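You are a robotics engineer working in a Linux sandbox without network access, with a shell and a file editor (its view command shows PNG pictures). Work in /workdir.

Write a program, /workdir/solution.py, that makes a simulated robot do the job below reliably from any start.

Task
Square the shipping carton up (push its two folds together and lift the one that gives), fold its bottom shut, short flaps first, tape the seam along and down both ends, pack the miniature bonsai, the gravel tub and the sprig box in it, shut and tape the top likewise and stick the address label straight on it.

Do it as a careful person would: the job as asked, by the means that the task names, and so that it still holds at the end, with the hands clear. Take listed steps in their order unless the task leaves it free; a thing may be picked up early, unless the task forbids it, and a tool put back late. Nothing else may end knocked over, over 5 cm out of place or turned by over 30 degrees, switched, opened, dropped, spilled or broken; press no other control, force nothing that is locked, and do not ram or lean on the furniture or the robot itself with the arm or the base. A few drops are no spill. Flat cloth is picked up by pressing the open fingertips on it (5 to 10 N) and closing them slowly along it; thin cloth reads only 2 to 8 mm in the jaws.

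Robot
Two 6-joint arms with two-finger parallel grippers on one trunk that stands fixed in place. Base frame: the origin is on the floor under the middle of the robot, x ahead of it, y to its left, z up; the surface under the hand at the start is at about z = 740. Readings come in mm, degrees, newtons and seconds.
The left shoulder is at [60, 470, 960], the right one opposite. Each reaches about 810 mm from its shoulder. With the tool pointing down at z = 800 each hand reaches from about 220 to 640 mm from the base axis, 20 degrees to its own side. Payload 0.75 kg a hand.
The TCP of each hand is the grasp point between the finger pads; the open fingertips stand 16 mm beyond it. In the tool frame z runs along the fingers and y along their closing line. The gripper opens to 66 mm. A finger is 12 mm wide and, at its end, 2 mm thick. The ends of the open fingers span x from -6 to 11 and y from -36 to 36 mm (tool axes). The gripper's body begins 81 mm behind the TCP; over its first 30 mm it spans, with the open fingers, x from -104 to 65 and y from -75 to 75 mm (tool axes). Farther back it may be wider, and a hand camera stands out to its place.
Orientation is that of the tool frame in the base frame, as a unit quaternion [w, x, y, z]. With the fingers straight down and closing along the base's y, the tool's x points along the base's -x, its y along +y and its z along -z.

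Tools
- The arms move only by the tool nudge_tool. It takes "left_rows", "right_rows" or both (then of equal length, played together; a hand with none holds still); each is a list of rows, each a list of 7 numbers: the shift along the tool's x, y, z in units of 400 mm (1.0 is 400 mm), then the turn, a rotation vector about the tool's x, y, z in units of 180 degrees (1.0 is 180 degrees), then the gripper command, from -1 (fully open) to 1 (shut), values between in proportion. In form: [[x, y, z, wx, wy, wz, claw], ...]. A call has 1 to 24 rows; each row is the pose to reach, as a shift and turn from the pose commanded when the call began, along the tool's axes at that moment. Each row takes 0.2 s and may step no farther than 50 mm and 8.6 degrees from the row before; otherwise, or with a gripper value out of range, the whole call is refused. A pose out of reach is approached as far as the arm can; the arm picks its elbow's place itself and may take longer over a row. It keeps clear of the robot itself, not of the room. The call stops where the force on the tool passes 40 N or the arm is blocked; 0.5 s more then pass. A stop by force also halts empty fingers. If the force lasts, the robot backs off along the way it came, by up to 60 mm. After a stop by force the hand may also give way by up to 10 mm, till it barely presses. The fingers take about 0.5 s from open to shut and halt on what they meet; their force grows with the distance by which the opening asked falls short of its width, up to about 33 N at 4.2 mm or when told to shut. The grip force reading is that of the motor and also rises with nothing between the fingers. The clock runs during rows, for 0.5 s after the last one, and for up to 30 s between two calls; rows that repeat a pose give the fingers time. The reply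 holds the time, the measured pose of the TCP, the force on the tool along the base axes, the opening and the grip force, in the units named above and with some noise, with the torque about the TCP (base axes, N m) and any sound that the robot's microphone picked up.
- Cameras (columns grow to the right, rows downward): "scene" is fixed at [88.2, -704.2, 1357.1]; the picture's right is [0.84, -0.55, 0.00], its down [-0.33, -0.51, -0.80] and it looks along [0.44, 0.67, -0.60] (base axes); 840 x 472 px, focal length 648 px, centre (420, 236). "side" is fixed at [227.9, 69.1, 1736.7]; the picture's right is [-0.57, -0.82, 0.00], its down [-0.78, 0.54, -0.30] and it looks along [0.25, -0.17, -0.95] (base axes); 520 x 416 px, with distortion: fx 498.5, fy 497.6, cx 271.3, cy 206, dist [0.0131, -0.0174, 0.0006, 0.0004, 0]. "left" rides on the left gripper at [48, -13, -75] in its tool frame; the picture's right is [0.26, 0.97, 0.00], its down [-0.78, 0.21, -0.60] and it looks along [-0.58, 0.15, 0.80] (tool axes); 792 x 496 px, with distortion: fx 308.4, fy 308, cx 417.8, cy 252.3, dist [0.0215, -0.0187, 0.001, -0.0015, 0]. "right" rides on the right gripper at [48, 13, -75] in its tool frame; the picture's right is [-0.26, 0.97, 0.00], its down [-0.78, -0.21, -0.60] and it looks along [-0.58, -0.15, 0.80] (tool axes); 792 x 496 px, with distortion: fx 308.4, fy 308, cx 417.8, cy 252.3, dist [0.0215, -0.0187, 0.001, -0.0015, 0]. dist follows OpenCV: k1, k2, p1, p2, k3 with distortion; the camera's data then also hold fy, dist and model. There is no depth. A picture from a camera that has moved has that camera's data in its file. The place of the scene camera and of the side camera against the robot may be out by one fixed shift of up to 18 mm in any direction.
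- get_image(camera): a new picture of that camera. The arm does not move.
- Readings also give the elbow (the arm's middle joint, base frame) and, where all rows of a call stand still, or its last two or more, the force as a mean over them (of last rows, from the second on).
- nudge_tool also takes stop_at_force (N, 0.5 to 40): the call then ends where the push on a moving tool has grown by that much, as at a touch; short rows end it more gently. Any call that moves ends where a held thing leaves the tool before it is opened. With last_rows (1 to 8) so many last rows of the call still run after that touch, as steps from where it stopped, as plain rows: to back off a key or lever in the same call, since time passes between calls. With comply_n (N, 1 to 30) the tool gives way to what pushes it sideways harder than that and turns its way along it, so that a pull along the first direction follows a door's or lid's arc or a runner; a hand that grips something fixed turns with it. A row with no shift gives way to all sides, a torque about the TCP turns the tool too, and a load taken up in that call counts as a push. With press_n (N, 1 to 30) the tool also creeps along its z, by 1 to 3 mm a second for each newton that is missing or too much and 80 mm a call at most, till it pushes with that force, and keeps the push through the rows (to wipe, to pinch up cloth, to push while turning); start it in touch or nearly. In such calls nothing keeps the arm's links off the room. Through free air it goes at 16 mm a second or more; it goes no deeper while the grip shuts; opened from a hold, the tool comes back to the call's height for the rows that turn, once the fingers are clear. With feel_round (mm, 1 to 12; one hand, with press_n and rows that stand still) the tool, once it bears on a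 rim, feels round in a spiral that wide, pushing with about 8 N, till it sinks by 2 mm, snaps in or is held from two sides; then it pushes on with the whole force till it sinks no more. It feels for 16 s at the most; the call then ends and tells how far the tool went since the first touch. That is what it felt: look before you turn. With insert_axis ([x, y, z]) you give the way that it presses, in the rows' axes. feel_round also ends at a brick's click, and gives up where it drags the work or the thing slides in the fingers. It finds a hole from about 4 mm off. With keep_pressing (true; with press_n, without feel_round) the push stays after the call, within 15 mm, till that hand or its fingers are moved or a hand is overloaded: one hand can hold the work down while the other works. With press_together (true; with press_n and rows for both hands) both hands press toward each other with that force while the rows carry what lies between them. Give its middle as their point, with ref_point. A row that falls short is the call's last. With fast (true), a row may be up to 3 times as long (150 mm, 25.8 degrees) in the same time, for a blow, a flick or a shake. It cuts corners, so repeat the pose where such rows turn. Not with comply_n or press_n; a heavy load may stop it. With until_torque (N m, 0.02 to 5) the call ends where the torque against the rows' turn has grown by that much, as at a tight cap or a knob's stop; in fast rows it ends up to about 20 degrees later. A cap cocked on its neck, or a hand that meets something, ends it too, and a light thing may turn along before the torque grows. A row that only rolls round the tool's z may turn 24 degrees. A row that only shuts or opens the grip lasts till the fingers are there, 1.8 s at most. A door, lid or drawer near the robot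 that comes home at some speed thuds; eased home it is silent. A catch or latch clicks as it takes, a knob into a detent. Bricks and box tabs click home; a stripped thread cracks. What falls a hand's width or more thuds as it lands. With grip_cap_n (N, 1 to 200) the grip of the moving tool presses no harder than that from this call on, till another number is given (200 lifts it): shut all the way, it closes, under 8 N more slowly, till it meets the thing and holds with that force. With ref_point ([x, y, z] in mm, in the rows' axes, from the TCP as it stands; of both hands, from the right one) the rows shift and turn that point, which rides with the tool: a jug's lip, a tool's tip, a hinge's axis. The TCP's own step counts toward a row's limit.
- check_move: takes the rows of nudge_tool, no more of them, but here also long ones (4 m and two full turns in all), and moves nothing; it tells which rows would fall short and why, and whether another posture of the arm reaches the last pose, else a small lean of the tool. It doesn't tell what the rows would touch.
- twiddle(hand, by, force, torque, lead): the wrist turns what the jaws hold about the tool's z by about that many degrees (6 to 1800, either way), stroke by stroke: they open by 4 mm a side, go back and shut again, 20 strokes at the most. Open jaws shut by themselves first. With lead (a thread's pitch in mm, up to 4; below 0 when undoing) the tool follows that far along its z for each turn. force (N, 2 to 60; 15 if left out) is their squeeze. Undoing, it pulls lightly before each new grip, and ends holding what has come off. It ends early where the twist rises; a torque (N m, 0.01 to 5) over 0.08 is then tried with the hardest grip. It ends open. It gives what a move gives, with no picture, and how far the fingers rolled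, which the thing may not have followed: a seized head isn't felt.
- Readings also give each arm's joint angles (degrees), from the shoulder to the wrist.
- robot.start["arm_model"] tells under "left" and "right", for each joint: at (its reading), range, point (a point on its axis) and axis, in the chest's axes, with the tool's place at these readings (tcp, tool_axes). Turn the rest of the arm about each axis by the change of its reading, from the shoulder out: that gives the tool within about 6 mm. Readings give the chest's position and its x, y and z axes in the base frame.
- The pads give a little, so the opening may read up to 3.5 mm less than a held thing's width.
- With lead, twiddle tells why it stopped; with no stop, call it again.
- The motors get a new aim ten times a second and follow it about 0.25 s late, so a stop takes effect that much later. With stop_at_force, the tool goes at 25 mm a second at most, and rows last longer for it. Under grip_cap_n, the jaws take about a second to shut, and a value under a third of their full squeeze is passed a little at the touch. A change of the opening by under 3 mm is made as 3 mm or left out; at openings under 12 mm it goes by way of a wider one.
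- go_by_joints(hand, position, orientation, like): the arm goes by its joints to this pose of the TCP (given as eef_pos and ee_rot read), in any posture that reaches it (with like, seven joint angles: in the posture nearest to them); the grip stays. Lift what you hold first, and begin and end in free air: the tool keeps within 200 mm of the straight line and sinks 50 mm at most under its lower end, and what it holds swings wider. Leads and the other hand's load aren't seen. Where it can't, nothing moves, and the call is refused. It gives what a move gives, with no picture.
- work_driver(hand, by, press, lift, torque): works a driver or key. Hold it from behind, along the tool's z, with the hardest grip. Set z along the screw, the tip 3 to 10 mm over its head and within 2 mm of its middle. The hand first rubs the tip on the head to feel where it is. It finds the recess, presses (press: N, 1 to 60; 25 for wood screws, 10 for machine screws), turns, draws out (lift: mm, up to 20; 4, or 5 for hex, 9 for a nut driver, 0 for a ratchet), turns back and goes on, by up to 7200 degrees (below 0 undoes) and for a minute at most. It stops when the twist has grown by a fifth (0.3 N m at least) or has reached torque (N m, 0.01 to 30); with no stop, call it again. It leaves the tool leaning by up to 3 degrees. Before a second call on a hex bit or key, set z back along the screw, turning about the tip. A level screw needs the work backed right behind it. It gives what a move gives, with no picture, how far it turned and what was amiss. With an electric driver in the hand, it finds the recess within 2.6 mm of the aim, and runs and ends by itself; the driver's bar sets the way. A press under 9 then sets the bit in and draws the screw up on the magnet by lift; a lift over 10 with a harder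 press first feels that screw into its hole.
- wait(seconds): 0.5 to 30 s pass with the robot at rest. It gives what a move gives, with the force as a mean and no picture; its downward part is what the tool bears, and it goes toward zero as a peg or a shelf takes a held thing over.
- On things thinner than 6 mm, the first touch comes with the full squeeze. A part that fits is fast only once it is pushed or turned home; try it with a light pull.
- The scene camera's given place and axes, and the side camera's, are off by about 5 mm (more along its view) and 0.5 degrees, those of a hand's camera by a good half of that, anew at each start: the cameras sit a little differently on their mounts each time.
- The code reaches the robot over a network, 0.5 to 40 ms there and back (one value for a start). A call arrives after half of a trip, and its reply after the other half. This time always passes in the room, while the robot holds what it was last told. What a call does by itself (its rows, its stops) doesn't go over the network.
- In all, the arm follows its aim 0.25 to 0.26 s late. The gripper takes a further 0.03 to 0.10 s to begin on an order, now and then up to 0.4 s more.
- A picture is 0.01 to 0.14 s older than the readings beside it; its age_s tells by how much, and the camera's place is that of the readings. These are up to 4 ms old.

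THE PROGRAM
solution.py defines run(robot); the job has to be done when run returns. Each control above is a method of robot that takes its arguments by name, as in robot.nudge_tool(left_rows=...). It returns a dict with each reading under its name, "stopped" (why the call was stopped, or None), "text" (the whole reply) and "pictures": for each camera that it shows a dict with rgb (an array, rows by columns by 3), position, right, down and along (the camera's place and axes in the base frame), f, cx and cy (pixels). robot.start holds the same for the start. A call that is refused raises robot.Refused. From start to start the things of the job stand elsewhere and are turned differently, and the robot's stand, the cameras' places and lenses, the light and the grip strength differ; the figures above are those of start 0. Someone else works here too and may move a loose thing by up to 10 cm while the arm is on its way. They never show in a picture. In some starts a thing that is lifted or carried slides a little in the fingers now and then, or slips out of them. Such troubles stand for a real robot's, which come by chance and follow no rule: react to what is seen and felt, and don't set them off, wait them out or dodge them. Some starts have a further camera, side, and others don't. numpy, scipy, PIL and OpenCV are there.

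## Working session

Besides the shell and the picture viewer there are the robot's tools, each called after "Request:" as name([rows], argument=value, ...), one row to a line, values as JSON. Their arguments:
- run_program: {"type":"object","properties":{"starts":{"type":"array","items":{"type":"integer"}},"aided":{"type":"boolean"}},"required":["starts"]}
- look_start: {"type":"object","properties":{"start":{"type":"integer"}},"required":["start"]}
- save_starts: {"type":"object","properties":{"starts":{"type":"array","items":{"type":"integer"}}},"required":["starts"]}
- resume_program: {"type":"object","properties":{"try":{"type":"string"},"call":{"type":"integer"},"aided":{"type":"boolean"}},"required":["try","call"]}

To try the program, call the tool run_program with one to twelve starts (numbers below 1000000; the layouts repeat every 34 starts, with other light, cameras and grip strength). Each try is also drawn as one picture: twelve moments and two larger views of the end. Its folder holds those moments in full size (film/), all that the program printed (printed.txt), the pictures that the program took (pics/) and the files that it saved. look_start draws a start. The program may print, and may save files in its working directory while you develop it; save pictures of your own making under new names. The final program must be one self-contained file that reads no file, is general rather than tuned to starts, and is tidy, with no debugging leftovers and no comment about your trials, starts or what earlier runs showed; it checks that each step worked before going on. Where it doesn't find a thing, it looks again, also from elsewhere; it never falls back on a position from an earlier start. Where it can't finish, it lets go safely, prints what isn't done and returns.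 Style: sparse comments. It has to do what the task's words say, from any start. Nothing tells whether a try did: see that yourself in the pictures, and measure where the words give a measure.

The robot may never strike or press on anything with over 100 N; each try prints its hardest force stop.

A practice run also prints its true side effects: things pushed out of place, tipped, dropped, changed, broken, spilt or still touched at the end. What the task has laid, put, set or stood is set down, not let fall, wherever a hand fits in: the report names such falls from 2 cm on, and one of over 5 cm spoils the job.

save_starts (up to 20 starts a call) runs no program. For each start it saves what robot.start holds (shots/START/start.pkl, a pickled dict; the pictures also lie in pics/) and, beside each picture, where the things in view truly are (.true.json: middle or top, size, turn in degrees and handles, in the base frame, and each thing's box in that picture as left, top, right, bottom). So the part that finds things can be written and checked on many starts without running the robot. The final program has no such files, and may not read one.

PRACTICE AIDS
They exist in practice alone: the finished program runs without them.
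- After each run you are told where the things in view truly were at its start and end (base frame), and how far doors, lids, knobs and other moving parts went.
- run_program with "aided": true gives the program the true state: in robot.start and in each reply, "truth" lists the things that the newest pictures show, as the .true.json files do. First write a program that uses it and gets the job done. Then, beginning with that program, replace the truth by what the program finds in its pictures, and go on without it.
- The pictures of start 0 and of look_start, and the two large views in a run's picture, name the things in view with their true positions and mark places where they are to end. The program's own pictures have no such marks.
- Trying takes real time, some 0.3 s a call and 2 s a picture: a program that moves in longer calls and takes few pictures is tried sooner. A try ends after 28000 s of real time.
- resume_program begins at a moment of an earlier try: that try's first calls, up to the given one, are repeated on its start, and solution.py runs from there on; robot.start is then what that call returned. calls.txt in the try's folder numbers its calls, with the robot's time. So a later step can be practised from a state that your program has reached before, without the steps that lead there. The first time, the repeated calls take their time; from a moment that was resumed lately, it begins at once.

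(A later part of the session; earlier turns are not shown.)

```bash
cd /workdir && ls && wc -l src/*.py
```

```text
__pycache__
bak
bd
dev
last
mk
mo
out
pics
runs
shots
solution.py
src
start0
tmp
   112 src/a_kin.py
   176 src/b_rig.py
   234 src/c_see.py
   141 src/d_find.py
    58 src/e_plan.py
   101 src/f_clear.py
   108 src/g_flaps.py
    98 src/h_square.py
   117 src/i_tape.py
    32 src/j_turn.py
    59 src/k_pack.py
    51 src/l_label.py
    58 src/y_run.py
  1345 total
```

```bash
cd /workdir && cat src/d_find.py
```

```text
#: Finding things
def calibrate(rig,views,carton,reaches=(70,40,20,10,5,4)):
    """Learns the joints' offsets and the cameras' errors from many views of the flat carton."""
    share={'scene':slice(3,9),'left':slice(9,27),'right':slice(27,45)}; guess=np.r_[carton.x,carton.y,carton.head,np.zeros(42)]
    spread=[40,40,10,12,12,12,.5,.5,.5,*[.7,.25,.25,3,2,3,2.5,2.5,2,.25,.25,.25,3,3,1.5,.2,.2,.01]*2]
    x=np.r_[guess[:3],rig.scene_error,rig['left'].error,rig['right'].error]
    def state(x):
        for view in views: view.place(x[share[view.name]])
        return carton.but(x=x[0],y=x[1],head=x[2])
    for reach in reaches:
        parts=state(x).parts(); seen=[edges(view,parts,reach,9.) for view in views]
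        def errors(x):
            points=corners(state(x).parts())
            return np.concatenate([((view.pixels(weights@points)-uv)*normal).sum(1) for view,(weights,uv,normal,_) in zip(views,seen)])
        x,left,doubt=solve(errors,x,guess,spread,max(1.2,reach/3))
    rig.scene_error=x[share['scene']]
    for hand,arm in rig.arms.items(): arm.error=x[share[hand]]; arm.goal=None
    return state(x),(np.abs(left)<1.5).sum()/sum(s[3] for s in seen)
def disc(x,y,z,r): return np.array([p for p in patch(x-r,x+r,y-r,y+r,z,7) if np.hypot(p[0]-x,p[1]-y)<=r])

class Thing:
    """How a thing looks: its parts, coloured marks to search for, the headings to try and its bounds."""
    def __init__(self,parts,marks,heads,*bounds): self.parts,self.marks,self.heads,self.bounds=parts,marks,heads,bounds

THINGS={
 'leaflet':Thing([('white',slab(np.array([-211,-96,0.]),*np.array([[422,0,0],[0,145.5,265],[0,2,0]])))],
    [('white',np.array([(x,145*t-96,265*t) for x in range(-200,201,20) for t in(.02,.3,.6,.95)])),('table',patch(-200,200,-112,-112,0,20))],range(-130,-49,5),((-212,-97,0),(212,97,90)),((-212,-49,0),(212,97,180)),((-212,0,0),(212,97,267))),
 'tape gun':Thing([('red',bar(-152.5,-23.6,-16.8,29,10.7,15,5)),('card',drum(37.2,10.1,4.5,53.5,54.1,n=36)),('red',drum(37.2,10.1,53.5,55.2,36,n=36))],
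    [('red',patch(-148,-28,-24,-10,42,7)),('red',disc(36,10,54,28))],range(-40,61,4),((-154,-30,0),(0,-5,45)),((-20,-25,0),(93,42,56)),((2,-50,0),(70,65,56)),((70,-63,0),(156,0,58))),
 'label':Thing([('white',brick((-38.3,-58,75.4),(38.3,58,75.9))),('',brick((-60,-33,0),(60,85,74)))],
    [('white',patch(-35,35,-54,54,75)),('solid',patch(-50,50,-25,75,36,20)),('dark',np.vstack([patch(x,x,-20,75,72,5) for x in(-50,50)]))],range(-140,-39,5),((-60,-33,0),(60,85,77)),((-39,-58,68),(39,0,77))),
 'sprig box':Thing([('purple',brick((-45,-25,0),(45,25,35)))],[('purple',patch(-42,42,-22,22,34,7)),('purple',patch(-42,42,-22,22,12,14))],range(-90,90,10),((-45,-25,0),(45,25,35))),
 'gravel tub':Thing([('green',drum(0,0,52,62,26))],[('green',disc(0,0,60,22)),('solid',disc(0,0,12,15))],[0],((-26,-26,0),(26,26,62))),
 'bonsai':Thing([('white',drum(0,0,26.3,28.3,27)),('red',drum(0,0,49,65.4,15.4,25.7)),('red',drum(0,0,65.4,81.8,25.7,15.4))],
    [('red',np.vstack([disc(0,0,z,15) for z in(54,72)])),('solid',disc(0,0,12,20))],[0],((-28,-28,0),(28,28,87)))}
ITEMS=('sprig box','gravel tub','bonsai')
def spot(place,z=0.): return np.array([place[0],place[1],TABLE+z])
def note(rig,name,place):
    thing=THINGS[name]; head=place[2]*(len(thing.heads)>1); rig.places[name]=np.array([*place[:2],head]); rig.things[name]=block(spot(place),head,*thing.bounds)
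def locate(rig,views,name,near=None):
    """Looks for a thing all over the table, or at and round a known place. Tells whether it was found."""
    views=[view.past(rig.carton) for view in views]; thing=THINGS[name]; low,high=((220,-680),(940,560)) if near is None else(near[:2]-130,near[:2]+130)
    def fitted(guess,spread): return fit(views,lambda x:placed(thing.parts,spot(x),rz(x[2])),guess,spread,(12,6,4),5.)
    taken=[rig.things[other] for other in('leaflet','tape gun','label') if other!=name and other in rig.things]
    guess,votes=search(views,thing.marks,low,high,thing.heads,8 if name=='leaflet' else 5,taken); place,share,doubt=fitted(guess,(10,10,8))
    found=votes>(0 if name=='sprig box' else.25) and share>.45 and doubt[:2].max()<2.5
    if near is not None:
        again,confirmed,doubt=fitted(near,(3,3,3))
        if confirmed>(share-.05 if found else.6) and doubt[:2].min()<1.5: place,found=again,True
    if not found: DBG('not found',name,guess,votes*100,place,share*100,doubt,TRUE(name))
    if found: note(rig,name,place if near is None else[*place[:2],near[2]+wrap(place[2]-near[2],180)])
    return found
def vantages(rig,hand,target,distances,downs=(85,68,50)):
    """Postures, clear of everything, from which a hand's camera sees the target above its fingertips."""
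    sight=frame(np.array([-.32,-.1*SIDE[hand],.95]),np.array([0,1.,0])); Q=[]
    for distance,down,head,roll in product(distances,downs,range(0,360,30),range(0,360,30)):
        R=orient(head,down,roll); q=ik(hand,target-R[:,2]*distance-R@sight.T@rig[hand].lens[0],R@sight.T)
        if q is not None and (q>Q_LOW+12).all() and (q<Q_HIGH-12).all() and q[4]>22 and q[2]>36: Q.append(q)
    return np.array(Q)[rig.clearance(hand,np.array(Q),66)>40] if Q else np.zeros((0,6))
def effort(Q,q): return norm((Q-q)*[2,2,1.5,1,1,.6],axis=-1)
def look_from(rig,hand,q): rig.travel(hand,fk(hand,q),66); return rig.look(hand)
def look_at(rig,hand,target,others=(),distances=(260,340),downs=(85,68,50)):
    """A hand camera's view of the target, from another side than the other views."""
    Q=vantages(rig,hand,target,distances,downs)
    if not len(Q): return []
    p,R=chains(hand,Q)[2:]; rays=unit(p+R@rig[hand].lens[0]-target); apart=np.min([np.full(len(Q),.7),*(norm(rays-unit(view.p-target),axis=1) for view in others)],0)
    return look_from(rig,hand,Q[(300*apart-effort(Q,rig[hand].q)+60*rays[:,2]).argmax()])
def rest(rig,hand): rig.travel(hand,(np.array([330,-420.*SIDE[hand],1030]),orient(0,80)))
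def find(rig,name,hands=HANDS):
    """Looks for a thing where it was, then from other sides and over the rest of the table."""
    near=rig.places.get(name); views=[]
    for k,target in enumerate([near]*2*(near is not None)+[(330,220),(530,200),(400,400),(420,-50),(620,-150),(480,-480)]):
        hand='left' if target[1]>-60 and 'left' in hands else hands[-1]; views=views[-3:]+look_at(rig,hand,spot(target,30),views[-1:])
        if locate(rig,views+rig.look('scene'),name,near if k<2 else None): return rig.places[name]
    raise Trouble(f'the {name} was not found')
def expect(rig,carton): rig.carton=carton; rig.things['carton']=carton.block()
def track(rig,hands=HANDS,loose=(),place=25,shear=3):
    """Fits the carton to new pictures. If doubt is left, the given hands look from elsewhere."""
    guess=rig.carton; views=rig.look('scene',*HANDS); hands=[hand for hand in hands if not rig[hand].held]
    for attempt in range(5):
        state,share,doubt=guess.matched(views,loose,place,shear)
        if share<.7: state,share,doubt=max((state,share,doubt),guess.sought(views,130).matched(views,loose,25,shear),key=lambda result:result[1])
        DBG('track',len(views),state,share*100,doubt,TRUE())
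        if state.front+state.back>165: state=state.but(**dict.fromkeys(FLAPS,90))
        surprise=hands and attempt<2 and any(abs(getattr(state,name)-getattr(guess,name))>9 for name in loose)
        if share>.6 and not surprise and doubt<(3.5 if not hands else 1.2 if attempt<3 else 2): expect(rig,state); return state
        if not hands: break
        if share>.6: rig.things['carton']=state.block()
        views=views+look_at(rig,hands[attempt%len(hands)],rig.things['carton'][0],views,(280,360))
    raise Trouble('the carton does not look as it should')
def review(rig):
    """Finds out afresh in what state the carton is, trying each that a failed step may have left."""
    last=rig.carton; views=rig.look('scene'); bodies=[last]
    for hand in HANDS*2: views+=look_at(rig,hand,rig.things['carton'][0],views,(330,420)); rest(rig,hand)
    if last.closed_below: pass
    elif last.front>70: bodies.append(Carton(last.x,last.y,last.head-25,closed_below=True))
    elif last.left<10: bodies+=[Carton(last.x,last.y,last.head,*state) for state in((3,True),(22,True),(45,True),(45,False),(75,False),(110,False))]
    states=[guess.matched(views,shear=8)[0] for guess in(last,*(body.sought(views,200) for body in bodies))]
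    state=max(states,key=lambda state:state.support(views)+15*(state is states[0])); state,share,_=state.matched(views,FLAPS[::-1]*(not state.lying)); DBG('review',state,share*100,TRUE())
    if share<.6: raise Trouble('the carton is not in a state that is known')
    expect(rig,state.but(**dict.fromkeys(FLAPS*(state.front+state.back>165),90)))
def front_edge(views):
    """The table's near edge as the coefficients of x over y."""
    X,Y=np.meshgrid(np.arange(170,420,4.),np.arange(-400,451,20.)); points=np.dstack([X,Y,X*0+TABLE]); votes=0
    for view in views:
        colours=view.sample(view.colours,view.pixels(points)); votes=votes+view.shows(points)*(2*colour_is('table',colours)+colour_is('card',colours)-1)
    rise=cv2.filter2D(np.clip(votes,-1,1),-1,np.r_[-np.ones(8),0,np.ones(8)][None]); rows=rise.max(1)>10; x,y=X[0,rise.argmax(1)][rows],Y[rows,0]
    if len(x)<5: raise Trouble("the table's edge was not seen")
    lines=[(slope,np.median(x-slope*y)) for slope in np.arange(-.3,.3,.01)]
    return np.array(min(lines,key=lambda line:np.median(np.abs(np.polyval(line,y)-x))))
def safe_ground(views):
    """Points on the left half of the table that lie well within its edges."""
    X,Y=np.meshgrid(np.arange(180,640,10.),np.arange(-100,600,10.)); points=np.dstack([X,Y,X*0+TABLE])
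    votes,known=np.sum([view.votes('table',points) for view in views],0); seen=cv2.morphologyEx(np.uint8(votes>.2-.4*known),cv2.MORPH_OPEN,np.ones((3,3)))
    border=max(cv2.findContours(seen,cv2.RETR_EXTERNAL,cv2.CHAIN_APPROX_SIMPLE)[0],key=cv2.contourArea)
    return points[(cv2.erode(cv2.fillConvexPoly(seen*0,cv2.convexHull(border),1),np.ones((9,9)))>0)&(X>255)&(X<560)&(Y<480)]
def survey(rig):
    """Calibrates the arms on the flat carton and finds everything else."""
    views=rig.look('scene',*HANDS); flat=Carton(0,0,0,2,True)
    rig.things={'unseen':block(UP*TABLE,0,((590,-530,0),(850,170,270)),((250,-600,0),(750,600,90)))}
    for hand in HANDS: rest(rig,hand)
    views+=rig.look('scene'); scene=views[-1]
    for hand in HANDS[::-1]:
        views+=look_at(rig,hand,spot((430,-30-100*SIDE[hand])),distances=(400,460))
        (flat.x,flat.y,flat.head),votes=search(views,flat.marks(),(280,-340),(640,120),range(-130,-29,5),8); rest(rig,hand)
        if votes>.5: break
    if votes<.3: raise Trouble('the flat carton was not found')
    views=[scene]
    for hand in HANDS:
        Q=np.vstack([vantages(rig,hand,flat.at(u,v,10),(250,340)) for u,v in((-30,-70),(-30,70),(75,0),(180,-70),(180,70))]); chosen=[Q[effort(Q,rig[hand].q).argmin()]]
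        Q=Q[(np.abs(Q[:,3])<75)&(np.abs(Q[:,5]-chosen[0][5])<130)]
        for _ in range(7): chosen.append(Q[np.min([effort(Q,q) for q in chosen],0).argmax()])
        while chosen: views+=look_from(rig,hand,chosen.pop(effort(np.array(chosen),rig[hand].q).argmin()))
        rest(rig,hand)
    flat,share=calibrate(rig,views,flat); DBG('share',share*100,flat,TRUE())
    if share<.8: raise Trouble('the views of the flat carton do not agree')
    for hand,place in(('right',(480,-480)),('left',(330,200)),('left',(540,200)),('left',(380,380))): views+=look_at(rig,hand,spot(place),distances=(330,400))
    for name in THINGS:
        if not locate(rig,views,name): find(rig,name)
    rig.edge=front_edge(views); rig.ground=safe_ground(views); expect(rig,flat); del rig.things['unseen']; DBG(rig.places,rig.edge*[100,1])
```

```bash
cd /workdir && cat src/a_kin.py src/b_rig.py
```

```text
"""Builds, packs, tapes and labels a shipping carton with two arms. Millimetres, degrees and newtons throughout."""
from contextlib import suppress
from copy import copy
from itertools import product, takewhile

import cv2
import numpy as np
from scipy.spatial.transform import Rotation

HANDS=('left','right')
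SIDE={'left':-1,'right':1}
OTHER={'left':'right','right':'left'}
TABLE=740.
UP=np.array([0,0,1.])
Q_LOW=np.array([-175,-104,2,-175,-105,-175.])
Q_HIGH=np.array([175,70,155,175,126,175.])
STIFFNESS=np.array([72,160,136,100,60,20.])
FLANGE_TO_TOOL=np.array([[0,0,1.],[0,1,0],[-1,0,0]])
WRIST=199.6
TIP=16.
norm=np.linalg.norm

class Trouble(Exception):
    """A step did not go as planned."""

#: Geometry and kinematics
def sin(deg): return np.sin(np.radians(deg))
def cos(deg): return np.cos(np.radians(deg))
def rx(deg): c,s=cos(deg),sin(deg); return np.array([[1,0,0],[0,c,-s],[0,s,c]])
def ry(deg): c,s=cos(deg),sin(deg); return np.array([[c,0,s],[0,1,0],[-s,0,c]])
def rz(deg): c,s=cos(deg),sin(deg); return np.array([[c,-s,0],[s,c,0],[0,0,1]])
def spin(vector): return Rotation.from_rotvec(vector,degrees=True).as_matrix()
def spin_of(R): return Rotation.from_matrix(R).as_rotvec(degrees=True)
def wrap(deg,period=360): return (deg+period/2)%period-period/2
def unit(v): return np.asarray(v,float)/norm(v,axis=-1,keepdims=True)
def level(head): return np.array([cos(head),sin(head),0.])
def bearing(v): return np.degrees(np.arctan2(v[1],v[0]))
def cross(a,b): return a[...,[1,2,0]]*b[...,[2,0,1]]-a[...,[2,0,1]]*b[...,[1,2,0]]
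def frame(z,y):
    z=unit(z); y=unit(y-z*(y@z))
    return np.stack([cross(y,z),y,z],1)
def orient(head,down,roll=0.):
    """Tool orientation; at roll 0 the fingers close level and the camera is underneath."""
    return rz(head)@ry(down)@FLANGE_TO_TOOL@rz(roll)
def by_tip(point,R): return point-R[:,2]*TIP,R
def shoulder(hand): return np.array([60,-470.*SIDE[hand],960])
def chain(hand,q):
    """TCP, tool axes, and a point on and the direction of each joint axis."""
    s=SIDE[hand]; base=shoulder(hand); waist=rz(s*q[0]); upper=waist@ry(q[1]); fore=upper@ry(q[2]-90)
    elbow=base+upper@[60,0,300]; wrist=elbow+fore[:,0]*300; flange=fore@rx(s*q[3])@ry(q[4])
    axes=np.array([s*UP,upper[:,1],upper[:,1],s*fore[:,0],flange[:,1],s*flange[:,0]])
    return wrist+flange[:,0]*WRIST,flange@rx(s*q[5])@FLANGE_TO_TOOL,np.array([base,base,elbow,wrist,wrist,wrist]),axes
def fk(hand,q): return chain(hand,q)[:2]
def mounted(hand,error,p,R): M=spin(error[3:]); return shoulder(hand)+M@(p-shoulder(hand))+error[:3],M@R
def chains(hand,Q):
    """Elbows, wrists, TCPs and tool axes of many postures at once."""
    s=SIDE[hand]
    def about(axis,deg): return Rotation.from_rotvec(deg[:,None]*np.eye(3)[axis],degrees=True).as_matrix()
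    upper=about(2,s*Q[:,0])@about(1,Q[:,1]); fore=upper@about(1,Q[:,2]-90)
    elbow=shoulder(hand)+upper@[60,0,300]; wrist=elbow+fore[...,0]*300
    flange=fore@about(0,s*Q[:,3])@about(1,Q[:,4])@about(0,s*Q[:,5])
    return elbow,wrist,wrist+flange[...,0]*WRIST,flange@FLANGE_TO_TOOL
def ik(hand,p,R,near=None):
    s=SIDE[hand]; wrist=p-R[:,2]*WRIST-shoulder(hand); r=np.hypot(*wrist[:2]); span=norm(wrist); upper=np.hypot(60,300)
    if not 60<span<upper+299: return None
    lean=np.arctan2(r,wrist[2])-np.arccos((upper**2+span**2-300**2)/(2*upper*span))
    pitch=np.degrees(np.arctan2(upper*np.cos(lean)-wrist[2],r-upper*np.sin(lean)))
    q2=np.degrees(lean-np.arctan2(60,300)); M=(rz(bearing(wrist))@ry(pitch)).T@R@FLANGE_TO_TOOL.T
    hand_angles=np.degrees([s*np.arctan2(M[1,0],-M[2,0]),np.arccos(np.clip(M[0,0],-1,1)),s*np.arctan2(M[0,1],M[0,2])])
    q=np.array([s*bearing(wrist),q2,pitch-q2+90,*hand_angles])
    if near is None: return q
    options=np.array([q,flipped(q)]); options[:,3::2]=near[3::2]+wrap(options[:,3::2]-near[3::2])
    return options[np.abs(options-near).sum(1).argmin()]
def flipped(q): return np.array([*q[:3],wrap(q[3]+180),-q[4],wrap(q[5]+180)])
def jacobian(hand,q):
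    p,_,points,axes=chain(hand,q)
    return np.vstack([cross(axes,p-points).T/1000,axes.T])
def slack(hand,q):
    """How far each joint sags under the arm's weight, and how far friction makes it trail."""
    p,_,points,axes=chain(hand,q); base,elbow,wrist=points[1:4]; load=np.zeros(6)
    for mass,centre,n in((.8,base+.68*(elbow-base),2),(.75,elbow+.6*(wrist-elbow),3),(.95,(wrist+p)/2,6)):
        load[:n]+=(cross(centre-points[:n],-UP*mass*.00981)*axes[:n]).sum(1)
    return load*[0,.135,.15,.3,.15,0],np.array([.21,.2+.05*abs(load[1]),.42,.1,.1,.22])
def hand_balls(hand,gap):
    """Spheres (x, y, z, radius) that cover the gripper, in tool axes."""
    fingers=[(0,s*(gap/2+y),z,r) for s in(-1,1) for y,z,r in((1,12,6),(4,0,11),(8,-18,17),(12,-40,24),(12,-62,26))]
    rail=[(x,y,-85,18) for x in(-17,17) for y in(-60,-30,0,30,60)]
    body=[(-5,0,-115,42),(0,0,-160,42),(0,0,-200,45),(-90,0,-113,35),(-55,0,-110,25),(50,13*SIDE[hand],-85,25)]
    return np.array(fingers+rail+body,float)
def arm_balls(hand,Q,gap,load=()):
    elbow,wrist,p,R=chains(hand,np.atleast_2d(Q)); balls=np.vstack([hand_balls(hand,gap),*load]); t=np.linspace(0,.85,5)[:,None]
    centres=[p[:,None]+balls[:,:3]@R.transpose(0,2,1),elbow[:,None]+(wrist-elbow)[:,None]*t,shoulder(hand)+(elbow-shoulder(hand))[:,None]*t[2:]]
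    return np.concatenate(centres,1),np.r_[balls[:,3],[40]*5,[50]*3]
def spare(hand,Q):
    """Least room to the joint limits, the wrist's singularity, full stretch and the robot's trunk."""
    Q=np.atleast_2d(Q); centres,radii=arm_balls(hand,Q,66); stretch=norm(chains(hand,Q)[1]-shoulder(hand),axis=1).max()
    trunk=(np.maximum(centres[...,0]-174,centres[...,2]-846)-radii).min()+6
    lean=np.abs(Q[:,4:5])*np.c_[cos(Q[:,3]),sin(Q[:,3])]; bend=norm(np.linspace(lean,np.vstack([lean[1:],lean[-1]]),6),axis=-1)
    return min((Q-Q_LOW).min(),(Q_HIGH-Q).min(),bend.min()-10,(592-stretch)*.7,trunk)
def postures(hand,path):
    """The better of the two wrist branches along a path of poses: its spare room and joint angles."""
    Q=[ik(hand,p,R) for p,R,*_ in path]
    if any(q is None for q in Q): return -99,None
    Q=np.unwrap(Q,period=360,axis=0); other=(Q-Q[0])*[1,1,1,1,-1,1]+flipped(Q[0])
    return max(((spare(hand,x),x) for x in(Q,other)),key=lambda option:min(option[0],20)+3*(option[1][0,4]>0))
def block(origin,head,*spans):
    """An obstacle made of boxes, each given by its least and greatest corner."""
    low,high=np.array(spans,float).transpose(1,0,2)
    return np.array(origin,float),rz(head),(low+high)/2,(high-low)/2
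def block_gap(thing,points):
    origin,R,centres,halves=thing; beyond=np.abs(((points-origin)@R)[...,None,:]-centres)-halves
    return (norm(np.maximum(beyond,0),axis=-1)+np.minimum(beyond.max(-1),0)).min(-1)

#: Moving the soft arms
class Arm:
    """One arm: what it was told, what it should reach, and the errors of its joints, its camera and its stand."""
    def __init__(self,hand,reading):
        self.hand=hand; self.error=np.zeros(18); self.gap=66.; self.hold(None); self.taken_at=None
        self.update(reading); self.forget(); camera=reading['pictures'][hand]; p,R=self.read
        self.lens=(R.T@(np.array(camera['position'])-p),R.T@camera_axes(camera))
    def update(self,reading):
        w,x,y,z=reading[self.hand+'_ee_rot']
        self.read=(np.array(reading[self.hand+'_eef_pos'],float),Rotation.from_quat([x,y,z,w]).as_matrix())
        self.angles=self.refined(np.delete(reading[self.hand+'_joint angles'],2),*self.read)
        self.opening=reading[self.hand+'_opening']
    def refined(self,q,p,R):
        """Joint readings sharpened by the finer reading of the tool's pose."""
        rough,axes=fk(self.hand,q); J=jacobian(self.hand,q); J[:3]*=5
        error=np.r_[(p-rough)/200,np.radians(spin_of(R@axes.T))]
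        return q+np.degrees(np.linalg.solve(J.T@J+.01*np.eye(6),J.T@error))
    def forget(self):
        self.told=self.read; self.lost=True; self.goal=None; self.bias=np.zeros(6); self.way=np.zeros(6); self.exert()
    def hold(self,name,*load): self.held,self.load=name,load
    def exert(self,force=(0,0,0),torque=(0,0,0)): self.wrench=np.r_[force,torque].astype(float)
    @property
    def q(self): return self.angles+self.error[:6]
    @property
    def pose(self): return mounted(self.hand,self.error[12:],*fk(self.hand,self.q))
    @property
    def aim(self): return self.goal or self.pose
    @property
    def miss(self): return self.pose[0]-self.aim[0]
    def give(self,direction):
        """Millimetres that the tool yields for each newton along a direction."""
        lever=direction@jacobian(self.hand,self.q)[:3]
        return 1000*(lever*lever/STIFFNESS).sum()
    def solved(self,p,R,near): return ik(self.hand,*mounted(self.hand,-self.error[12:],p,R),near)
    def reaches(self,pose):
        q=self.solved(*pose[:2],self.q)
        return q is not None and abs(q[4])>=8 and (q>Q_LOW).all() and (q<Q_HIGH).all()
    def line(self,p,R=None,gap=None,step=40.):
        p0,R0=self.aim; turn=np.zeros(3) if R is None else spin_of(R0.T@R)
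        n=int(max(1,np.ceil(norm(p-p0)/step),np.ceil(norm(turn)/7)))
        return [(p0+(p-p0)*k/n,R0@spin(turn*k/n),gap) for k in range(1,n+1)]
    def toward(self,p,R=None,step=40.): return list(takewhile(self.reaches,self.line(p,R,step=step))) or[self.aim]
    def commands(self,path):
        """Poses to ask for so that the tool truly follows the path and exerts its wrench."""
        q=moved=self.q; out=[]
        for p,R,*gap in path:
            q=self.solved(p,R,q)
            if q is None or abs(q[4])<6 or (q<Q_LOW-6).any() or (q>Q_HIGH+6).any(): raise Trouble(f'the {self.hand} hand cannot reach {np.round(p)}')
            sag,friction=slack(self.hand,q); going=np.abs(q-moved)>.06
            self.way=np.where(going,np.sign(q-moved),self.way*.7); moved=np.where(going,q,moved)
            strain=np.degrees(jacobian(self.hand,q).T@self.wrench/STIFFNESS)
            asked=np.clip(q-self.error[:6]-sag+friction*self.way+self.bias+strain,Q_LOW+.3,Q_HIGH-.3)
            out.append((*fk(self.hand,asked),gap[0] if gap else None))
        self.goal=tuple(path[-1][:2])
        return out

class Rig:
    """Both arms, the cameras and the things that the arms must keep clear of."""
    def __init__(self,robot):
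        self.robot=robot; self.arms={hand:Arm(hand,robot.start) for hand in HANDS}
        self.things={}; self.places={}; self.packed=[]; self.carton=self.gun=self.gun_home=None; self.label_laid=False; self.edge=self.ground=None; self.heard=''; self.scene_error=np.zeros(6); self.tints={}
    def __getitem__(self,hand): return self.arms[hand]
    def call(self,control,**arguments):
        try: reply=getattr(self.robot,control)(**arguments)
        except self.robot.Refused as refusal: raise Trouble(f'{control} was refused: {refusal}')
        for arm in self.arms.values(): arm.update(reply)
        self.heard+=' '+(reply.get('heard') or '')
        return reply
    def wait(self,seconds): self.call('wait',seconds=seconds)
    def play(self,paths,**options):
        """Runs a path of (position, orientation, finger gap) for one hand or both together."""
        n=max(map(len,paths.values())); asked={h:self[h].commands(path+path[-1:]*(n-len(path))) for h,path in paths.items()}
        rows={h:[] for h in paths}; last={h:self[h].told for h in paths}
        for k in range(n):
            steps={h:(asked[h][k][0]-last[h][0],spin_of(last[h][1].T@asked[h][k][1])) for h in paths}
            m=int(max(max(norm(shift)/49,norm(turn)/8.4) for shift,turn in steps.values()))+1
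            for h,(shift,turn) in steps.items():
                rows[h]+=[(last[h][0]+shift*j/m,last[h][1]@spin(turn*j/m),asked[h][k][2]) for j in range(1,m+1)]; last[h]=asked[h][k]
        n=len(rows[h])
        for batch in np.array_split(np.arange(n),(n+23)//24):
            arguments={}
            for h in paths:
                arm=self[h]; p0,R0=arm.told; arguments[h+'_rows']=[]
                for p,R,gap in(rows[h][k] for k in batch):
                    arm.gap=arm.gap if gap is None else gap
                    row=(*((p-p0)@R0/400),*(spin_of(R0.T@R)/180),np.clip(1-arm.gap/33,-1,1))
                    arguments[h+'_rows'].append([float(value) for value in row])
                arm.told=(p,R)
            reply=self.call('nudge_tool',**arguments,**options)
            why=reply['stopped'] or next((line for line in reply['text'].split('\n') if 'out of reach' in line),None)
            if why:
                for h in HANDS:
                    if h in paths or h in why: self[h].forget()
                    if h in why and 'left the tool' in why: self.lose(h)
                raise Trouble(why)
    def lose(self,hand):
        """Notes that a thing has slipped out of a hand, and about where."""
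        arm=self[hand]
        if arm.held in self.places and arm.held not in self.things: self.places[arm.held]=np.r_[arm.pose[0][:2],self.places[arm.held][2]]
        arm.hold(None); arm.gap=66.
    def move(self,hand,p,R=None,gap=None,step=40.): self.play({hand:self[hand].line(p,R,gap,step)})
    def shift(self,hand,by,gap=None,step=40.): self.move(hand,self[hand].aim[0]+by,None,gap,step)
    def move_both(self,poses,step=40.): self.play({h:self[h].line(*pose,step=step) for h,pose in poses.items()})
    def withdraw(self,step=25.,**shifts):
        """Takes the push off hands and shifts them, each as far as it can go."""
        for hand in shifts: self[hand].exert()
        self.play({h:self[h].toward(self[h].aim[0]+by,step=step) for h,by in shifts.items()})
    def grip(self,hands,gap,rows=4,force=200): self.play({h:[(*self[h].aim,gap)]*rows for h in hands},grip_cap_n=force)
    def settle(self,*hands,tolerance=1.,tries=4,most=1.5):
        """Trims the joints' aim until the tools stand where they should."""
        for _ in range(tries):
            off=[self[h] for h in hands if norm(self[h].miss)>tolerance]
            if not off: break
            for arm in off: arm.bias=np.clip(arm.bias+.85*(arm.solved(*arm.aim,arm.q)-arm.q),-most,most)
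            self.play({arm.hand:[arm.aim] for arm in off})
    def hop(self,hand,q):
        """Goes by the joints, which also makes the commanded pose known again."""
        arm=self[hand]; asked=np.clip(q-arm.error[:6]-slack(hand,q)[0],Q_LOW+.3,Q_HIGH-.3); p,R=fk(hand,asked); x,y,z,w=Rotation.from_matrix(R).as_quat().tolist()
        self.call('go_by_joints',hand=hand,position=p.tolist(),orientation=[w,x,y,z],like=np.insert(asked,2,0).tolist())
        arm.told=(p,R); arm.goal=mounted(hand,arm.error[12:],*fk(hand,q)); arm.lost=False
    def clearance(self,hand,Q,gap=None,skip=(),alone=False):
        """Distance from the arm to the table, the trunk, the known things and the other arm, for each posture."""
        arm,other=self[hand],self[OTHER[hand]]; centres,radii=arm_balls(hand,Q,arm.gap if gap is None else gap,arm.load)
        gaps=[block_gap(thing,centres) for name,thing in self.things.items() if name not in skip]
        gaps.append(np.maximum(centres[...,0]-174,centres[...,2]-846)+8+30*alone)
        gaps.append(np.maximum(norm(centres[...,:2]-shoulder(hand)[:2],axis=-1)-70,centres[...,2]-1020)+999*(np.arange(len(radii))>=len(radii)-8))
        if 'table' not in skip: gaps.append(centres[...,2]-TABLE)
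        if not alone:
            (others,),sizes=arm_balls(other.hand,other.q,other.gap,other.load)
            squares=(centres**2).sum(-1)[...,None]-2*centres@others.T+(others**2).sum(-1)
            gaps.append((np.sqrt(np.maximum(squares,0))-sizes).min(-1)-10)
        return (np.min(gaps,0)-radii).min(1)
    def rate(self,hand,path,gap=0,skip=('carton','table'),enough=15):
        """How comfortably a hand can follow a path; below zero it cannot."""
        room,Q=postures(hand,path)
        return room if Q is None else min(room,self.clearance(hand,Q,gap,skip,True).min(),enough)
    def route(self,hand,start,end,gap,room=25.):
        """A way through joint space, found with two random trees."""
        ends=self.clearance(hand,np.array([start,end]),gap)-3; rng=np.random.default_rng(1)
        def span(a,b): return norm((a-b)*[8,8,6,3,4,1.5],axis=-1)
        def free(a,b):
            Q=np.linspace(a,b,int(span(a,b)/22)+2); needed=np.minimum(ends[0]+room/250*span(Q,start),ends[1]+room/250*span(Q,end))
            return (self.clearance(hand,Q,gap)>=np.minimum(room,needed)).all()
        if free(start,end): return [start,end]
        low=[-60,-80,22,-170,min(16,start[4],end[4]),-170]; trees=([[start]],[[end]])
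        for k in range(1500):
            scatter=rng.normal(size=6)*[8,12,12,20,15,20]*rng.uniform(.3,1.5+k/200)
            q=np.clip(start+(end-start)*rng.choice([0,1,rng.random()])+scatter,low,Q_HIGH-8); joined=[]
            for tree in trees:
                branch=min(tree,key=lambda way:span(way[-1],q))
                if free(branch[-1],q): tree.append(branch+[q]); joined.append(branch)
            if len(joined)==2: break
        else:
            if room>8: return self.route(hand,start,end,gap,room-20)
            raise Trouble(f'there is no free way for the {hand} hand')
        way=joined[0]+[q]+joined[1][::-1]
        for _ in range(25):
            i,j=sorted(rng.choice(len(way)-1,2,replace=False)); a,b=(way[n]+(way[n+1]-way[n])*rng.random() for n in(i,j))
            if free(a,b): way=way[:i+1]+[a,b]+way[j+1:]
        return way
    def travel(self,hand,pose,gap=None,then=()):
        """Goes round all known things to a pose, in the posture that suits the path which follows."""
        arm=self[hand]; room,Q=postures(hand,[pose,*then]); gap=None if arm.held else gap
        if room<-4: raise Trouble(f'the {hand} hand cannot reach {np.round(pose[0])}')
        if arm.lost: self.hop(hand,arm.q)
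        way=self.route(hand,arm.q,Q[0],max(arm.gap,gap or 0)); Q=np.vstack([np.linspace(a,b,30) for a,b in zip(way,way[1:])])
        p,R=chains(hand,Q)[2:]; turns=np.degrees(Rotation.from_matrix(R[:-1].transpose(0,2,1)@R[1:]).magnitude())
        cost=np.r_[0,np.cumsum(np.max([norm(np.diff(p,axis=0),axis=1)/40,turns/7.2,np.abs(np.diff(Q,axis=0)).max(1)/11],0)+1e-9)]
        marks=np.linspace(0,cost[-1],int(cost[-1])+2)[1:]; rows=[]; side=np.sign(arm.q[4]); arm.bias=np.zeros(6); arm.exert()
        for q in np.stack([np.interp(marks,cost,joint) for joint in Q.T],1):
            if q[4]*side>=9: rows.append((*fk(hand,q),gap)); continue
            if rows: self.play({hand:rows})
            self.hop(hand,q); rows=[]; side=np.sign(q[4])*(abs(q[4])>=9)
        self.play({hand:rows or [(*pose[:2],gap)]})
    def look(self,*cameras): return [View(self,name,self.robot.get_image(camera=name)['pictures'][name]) for name in cameras]
```

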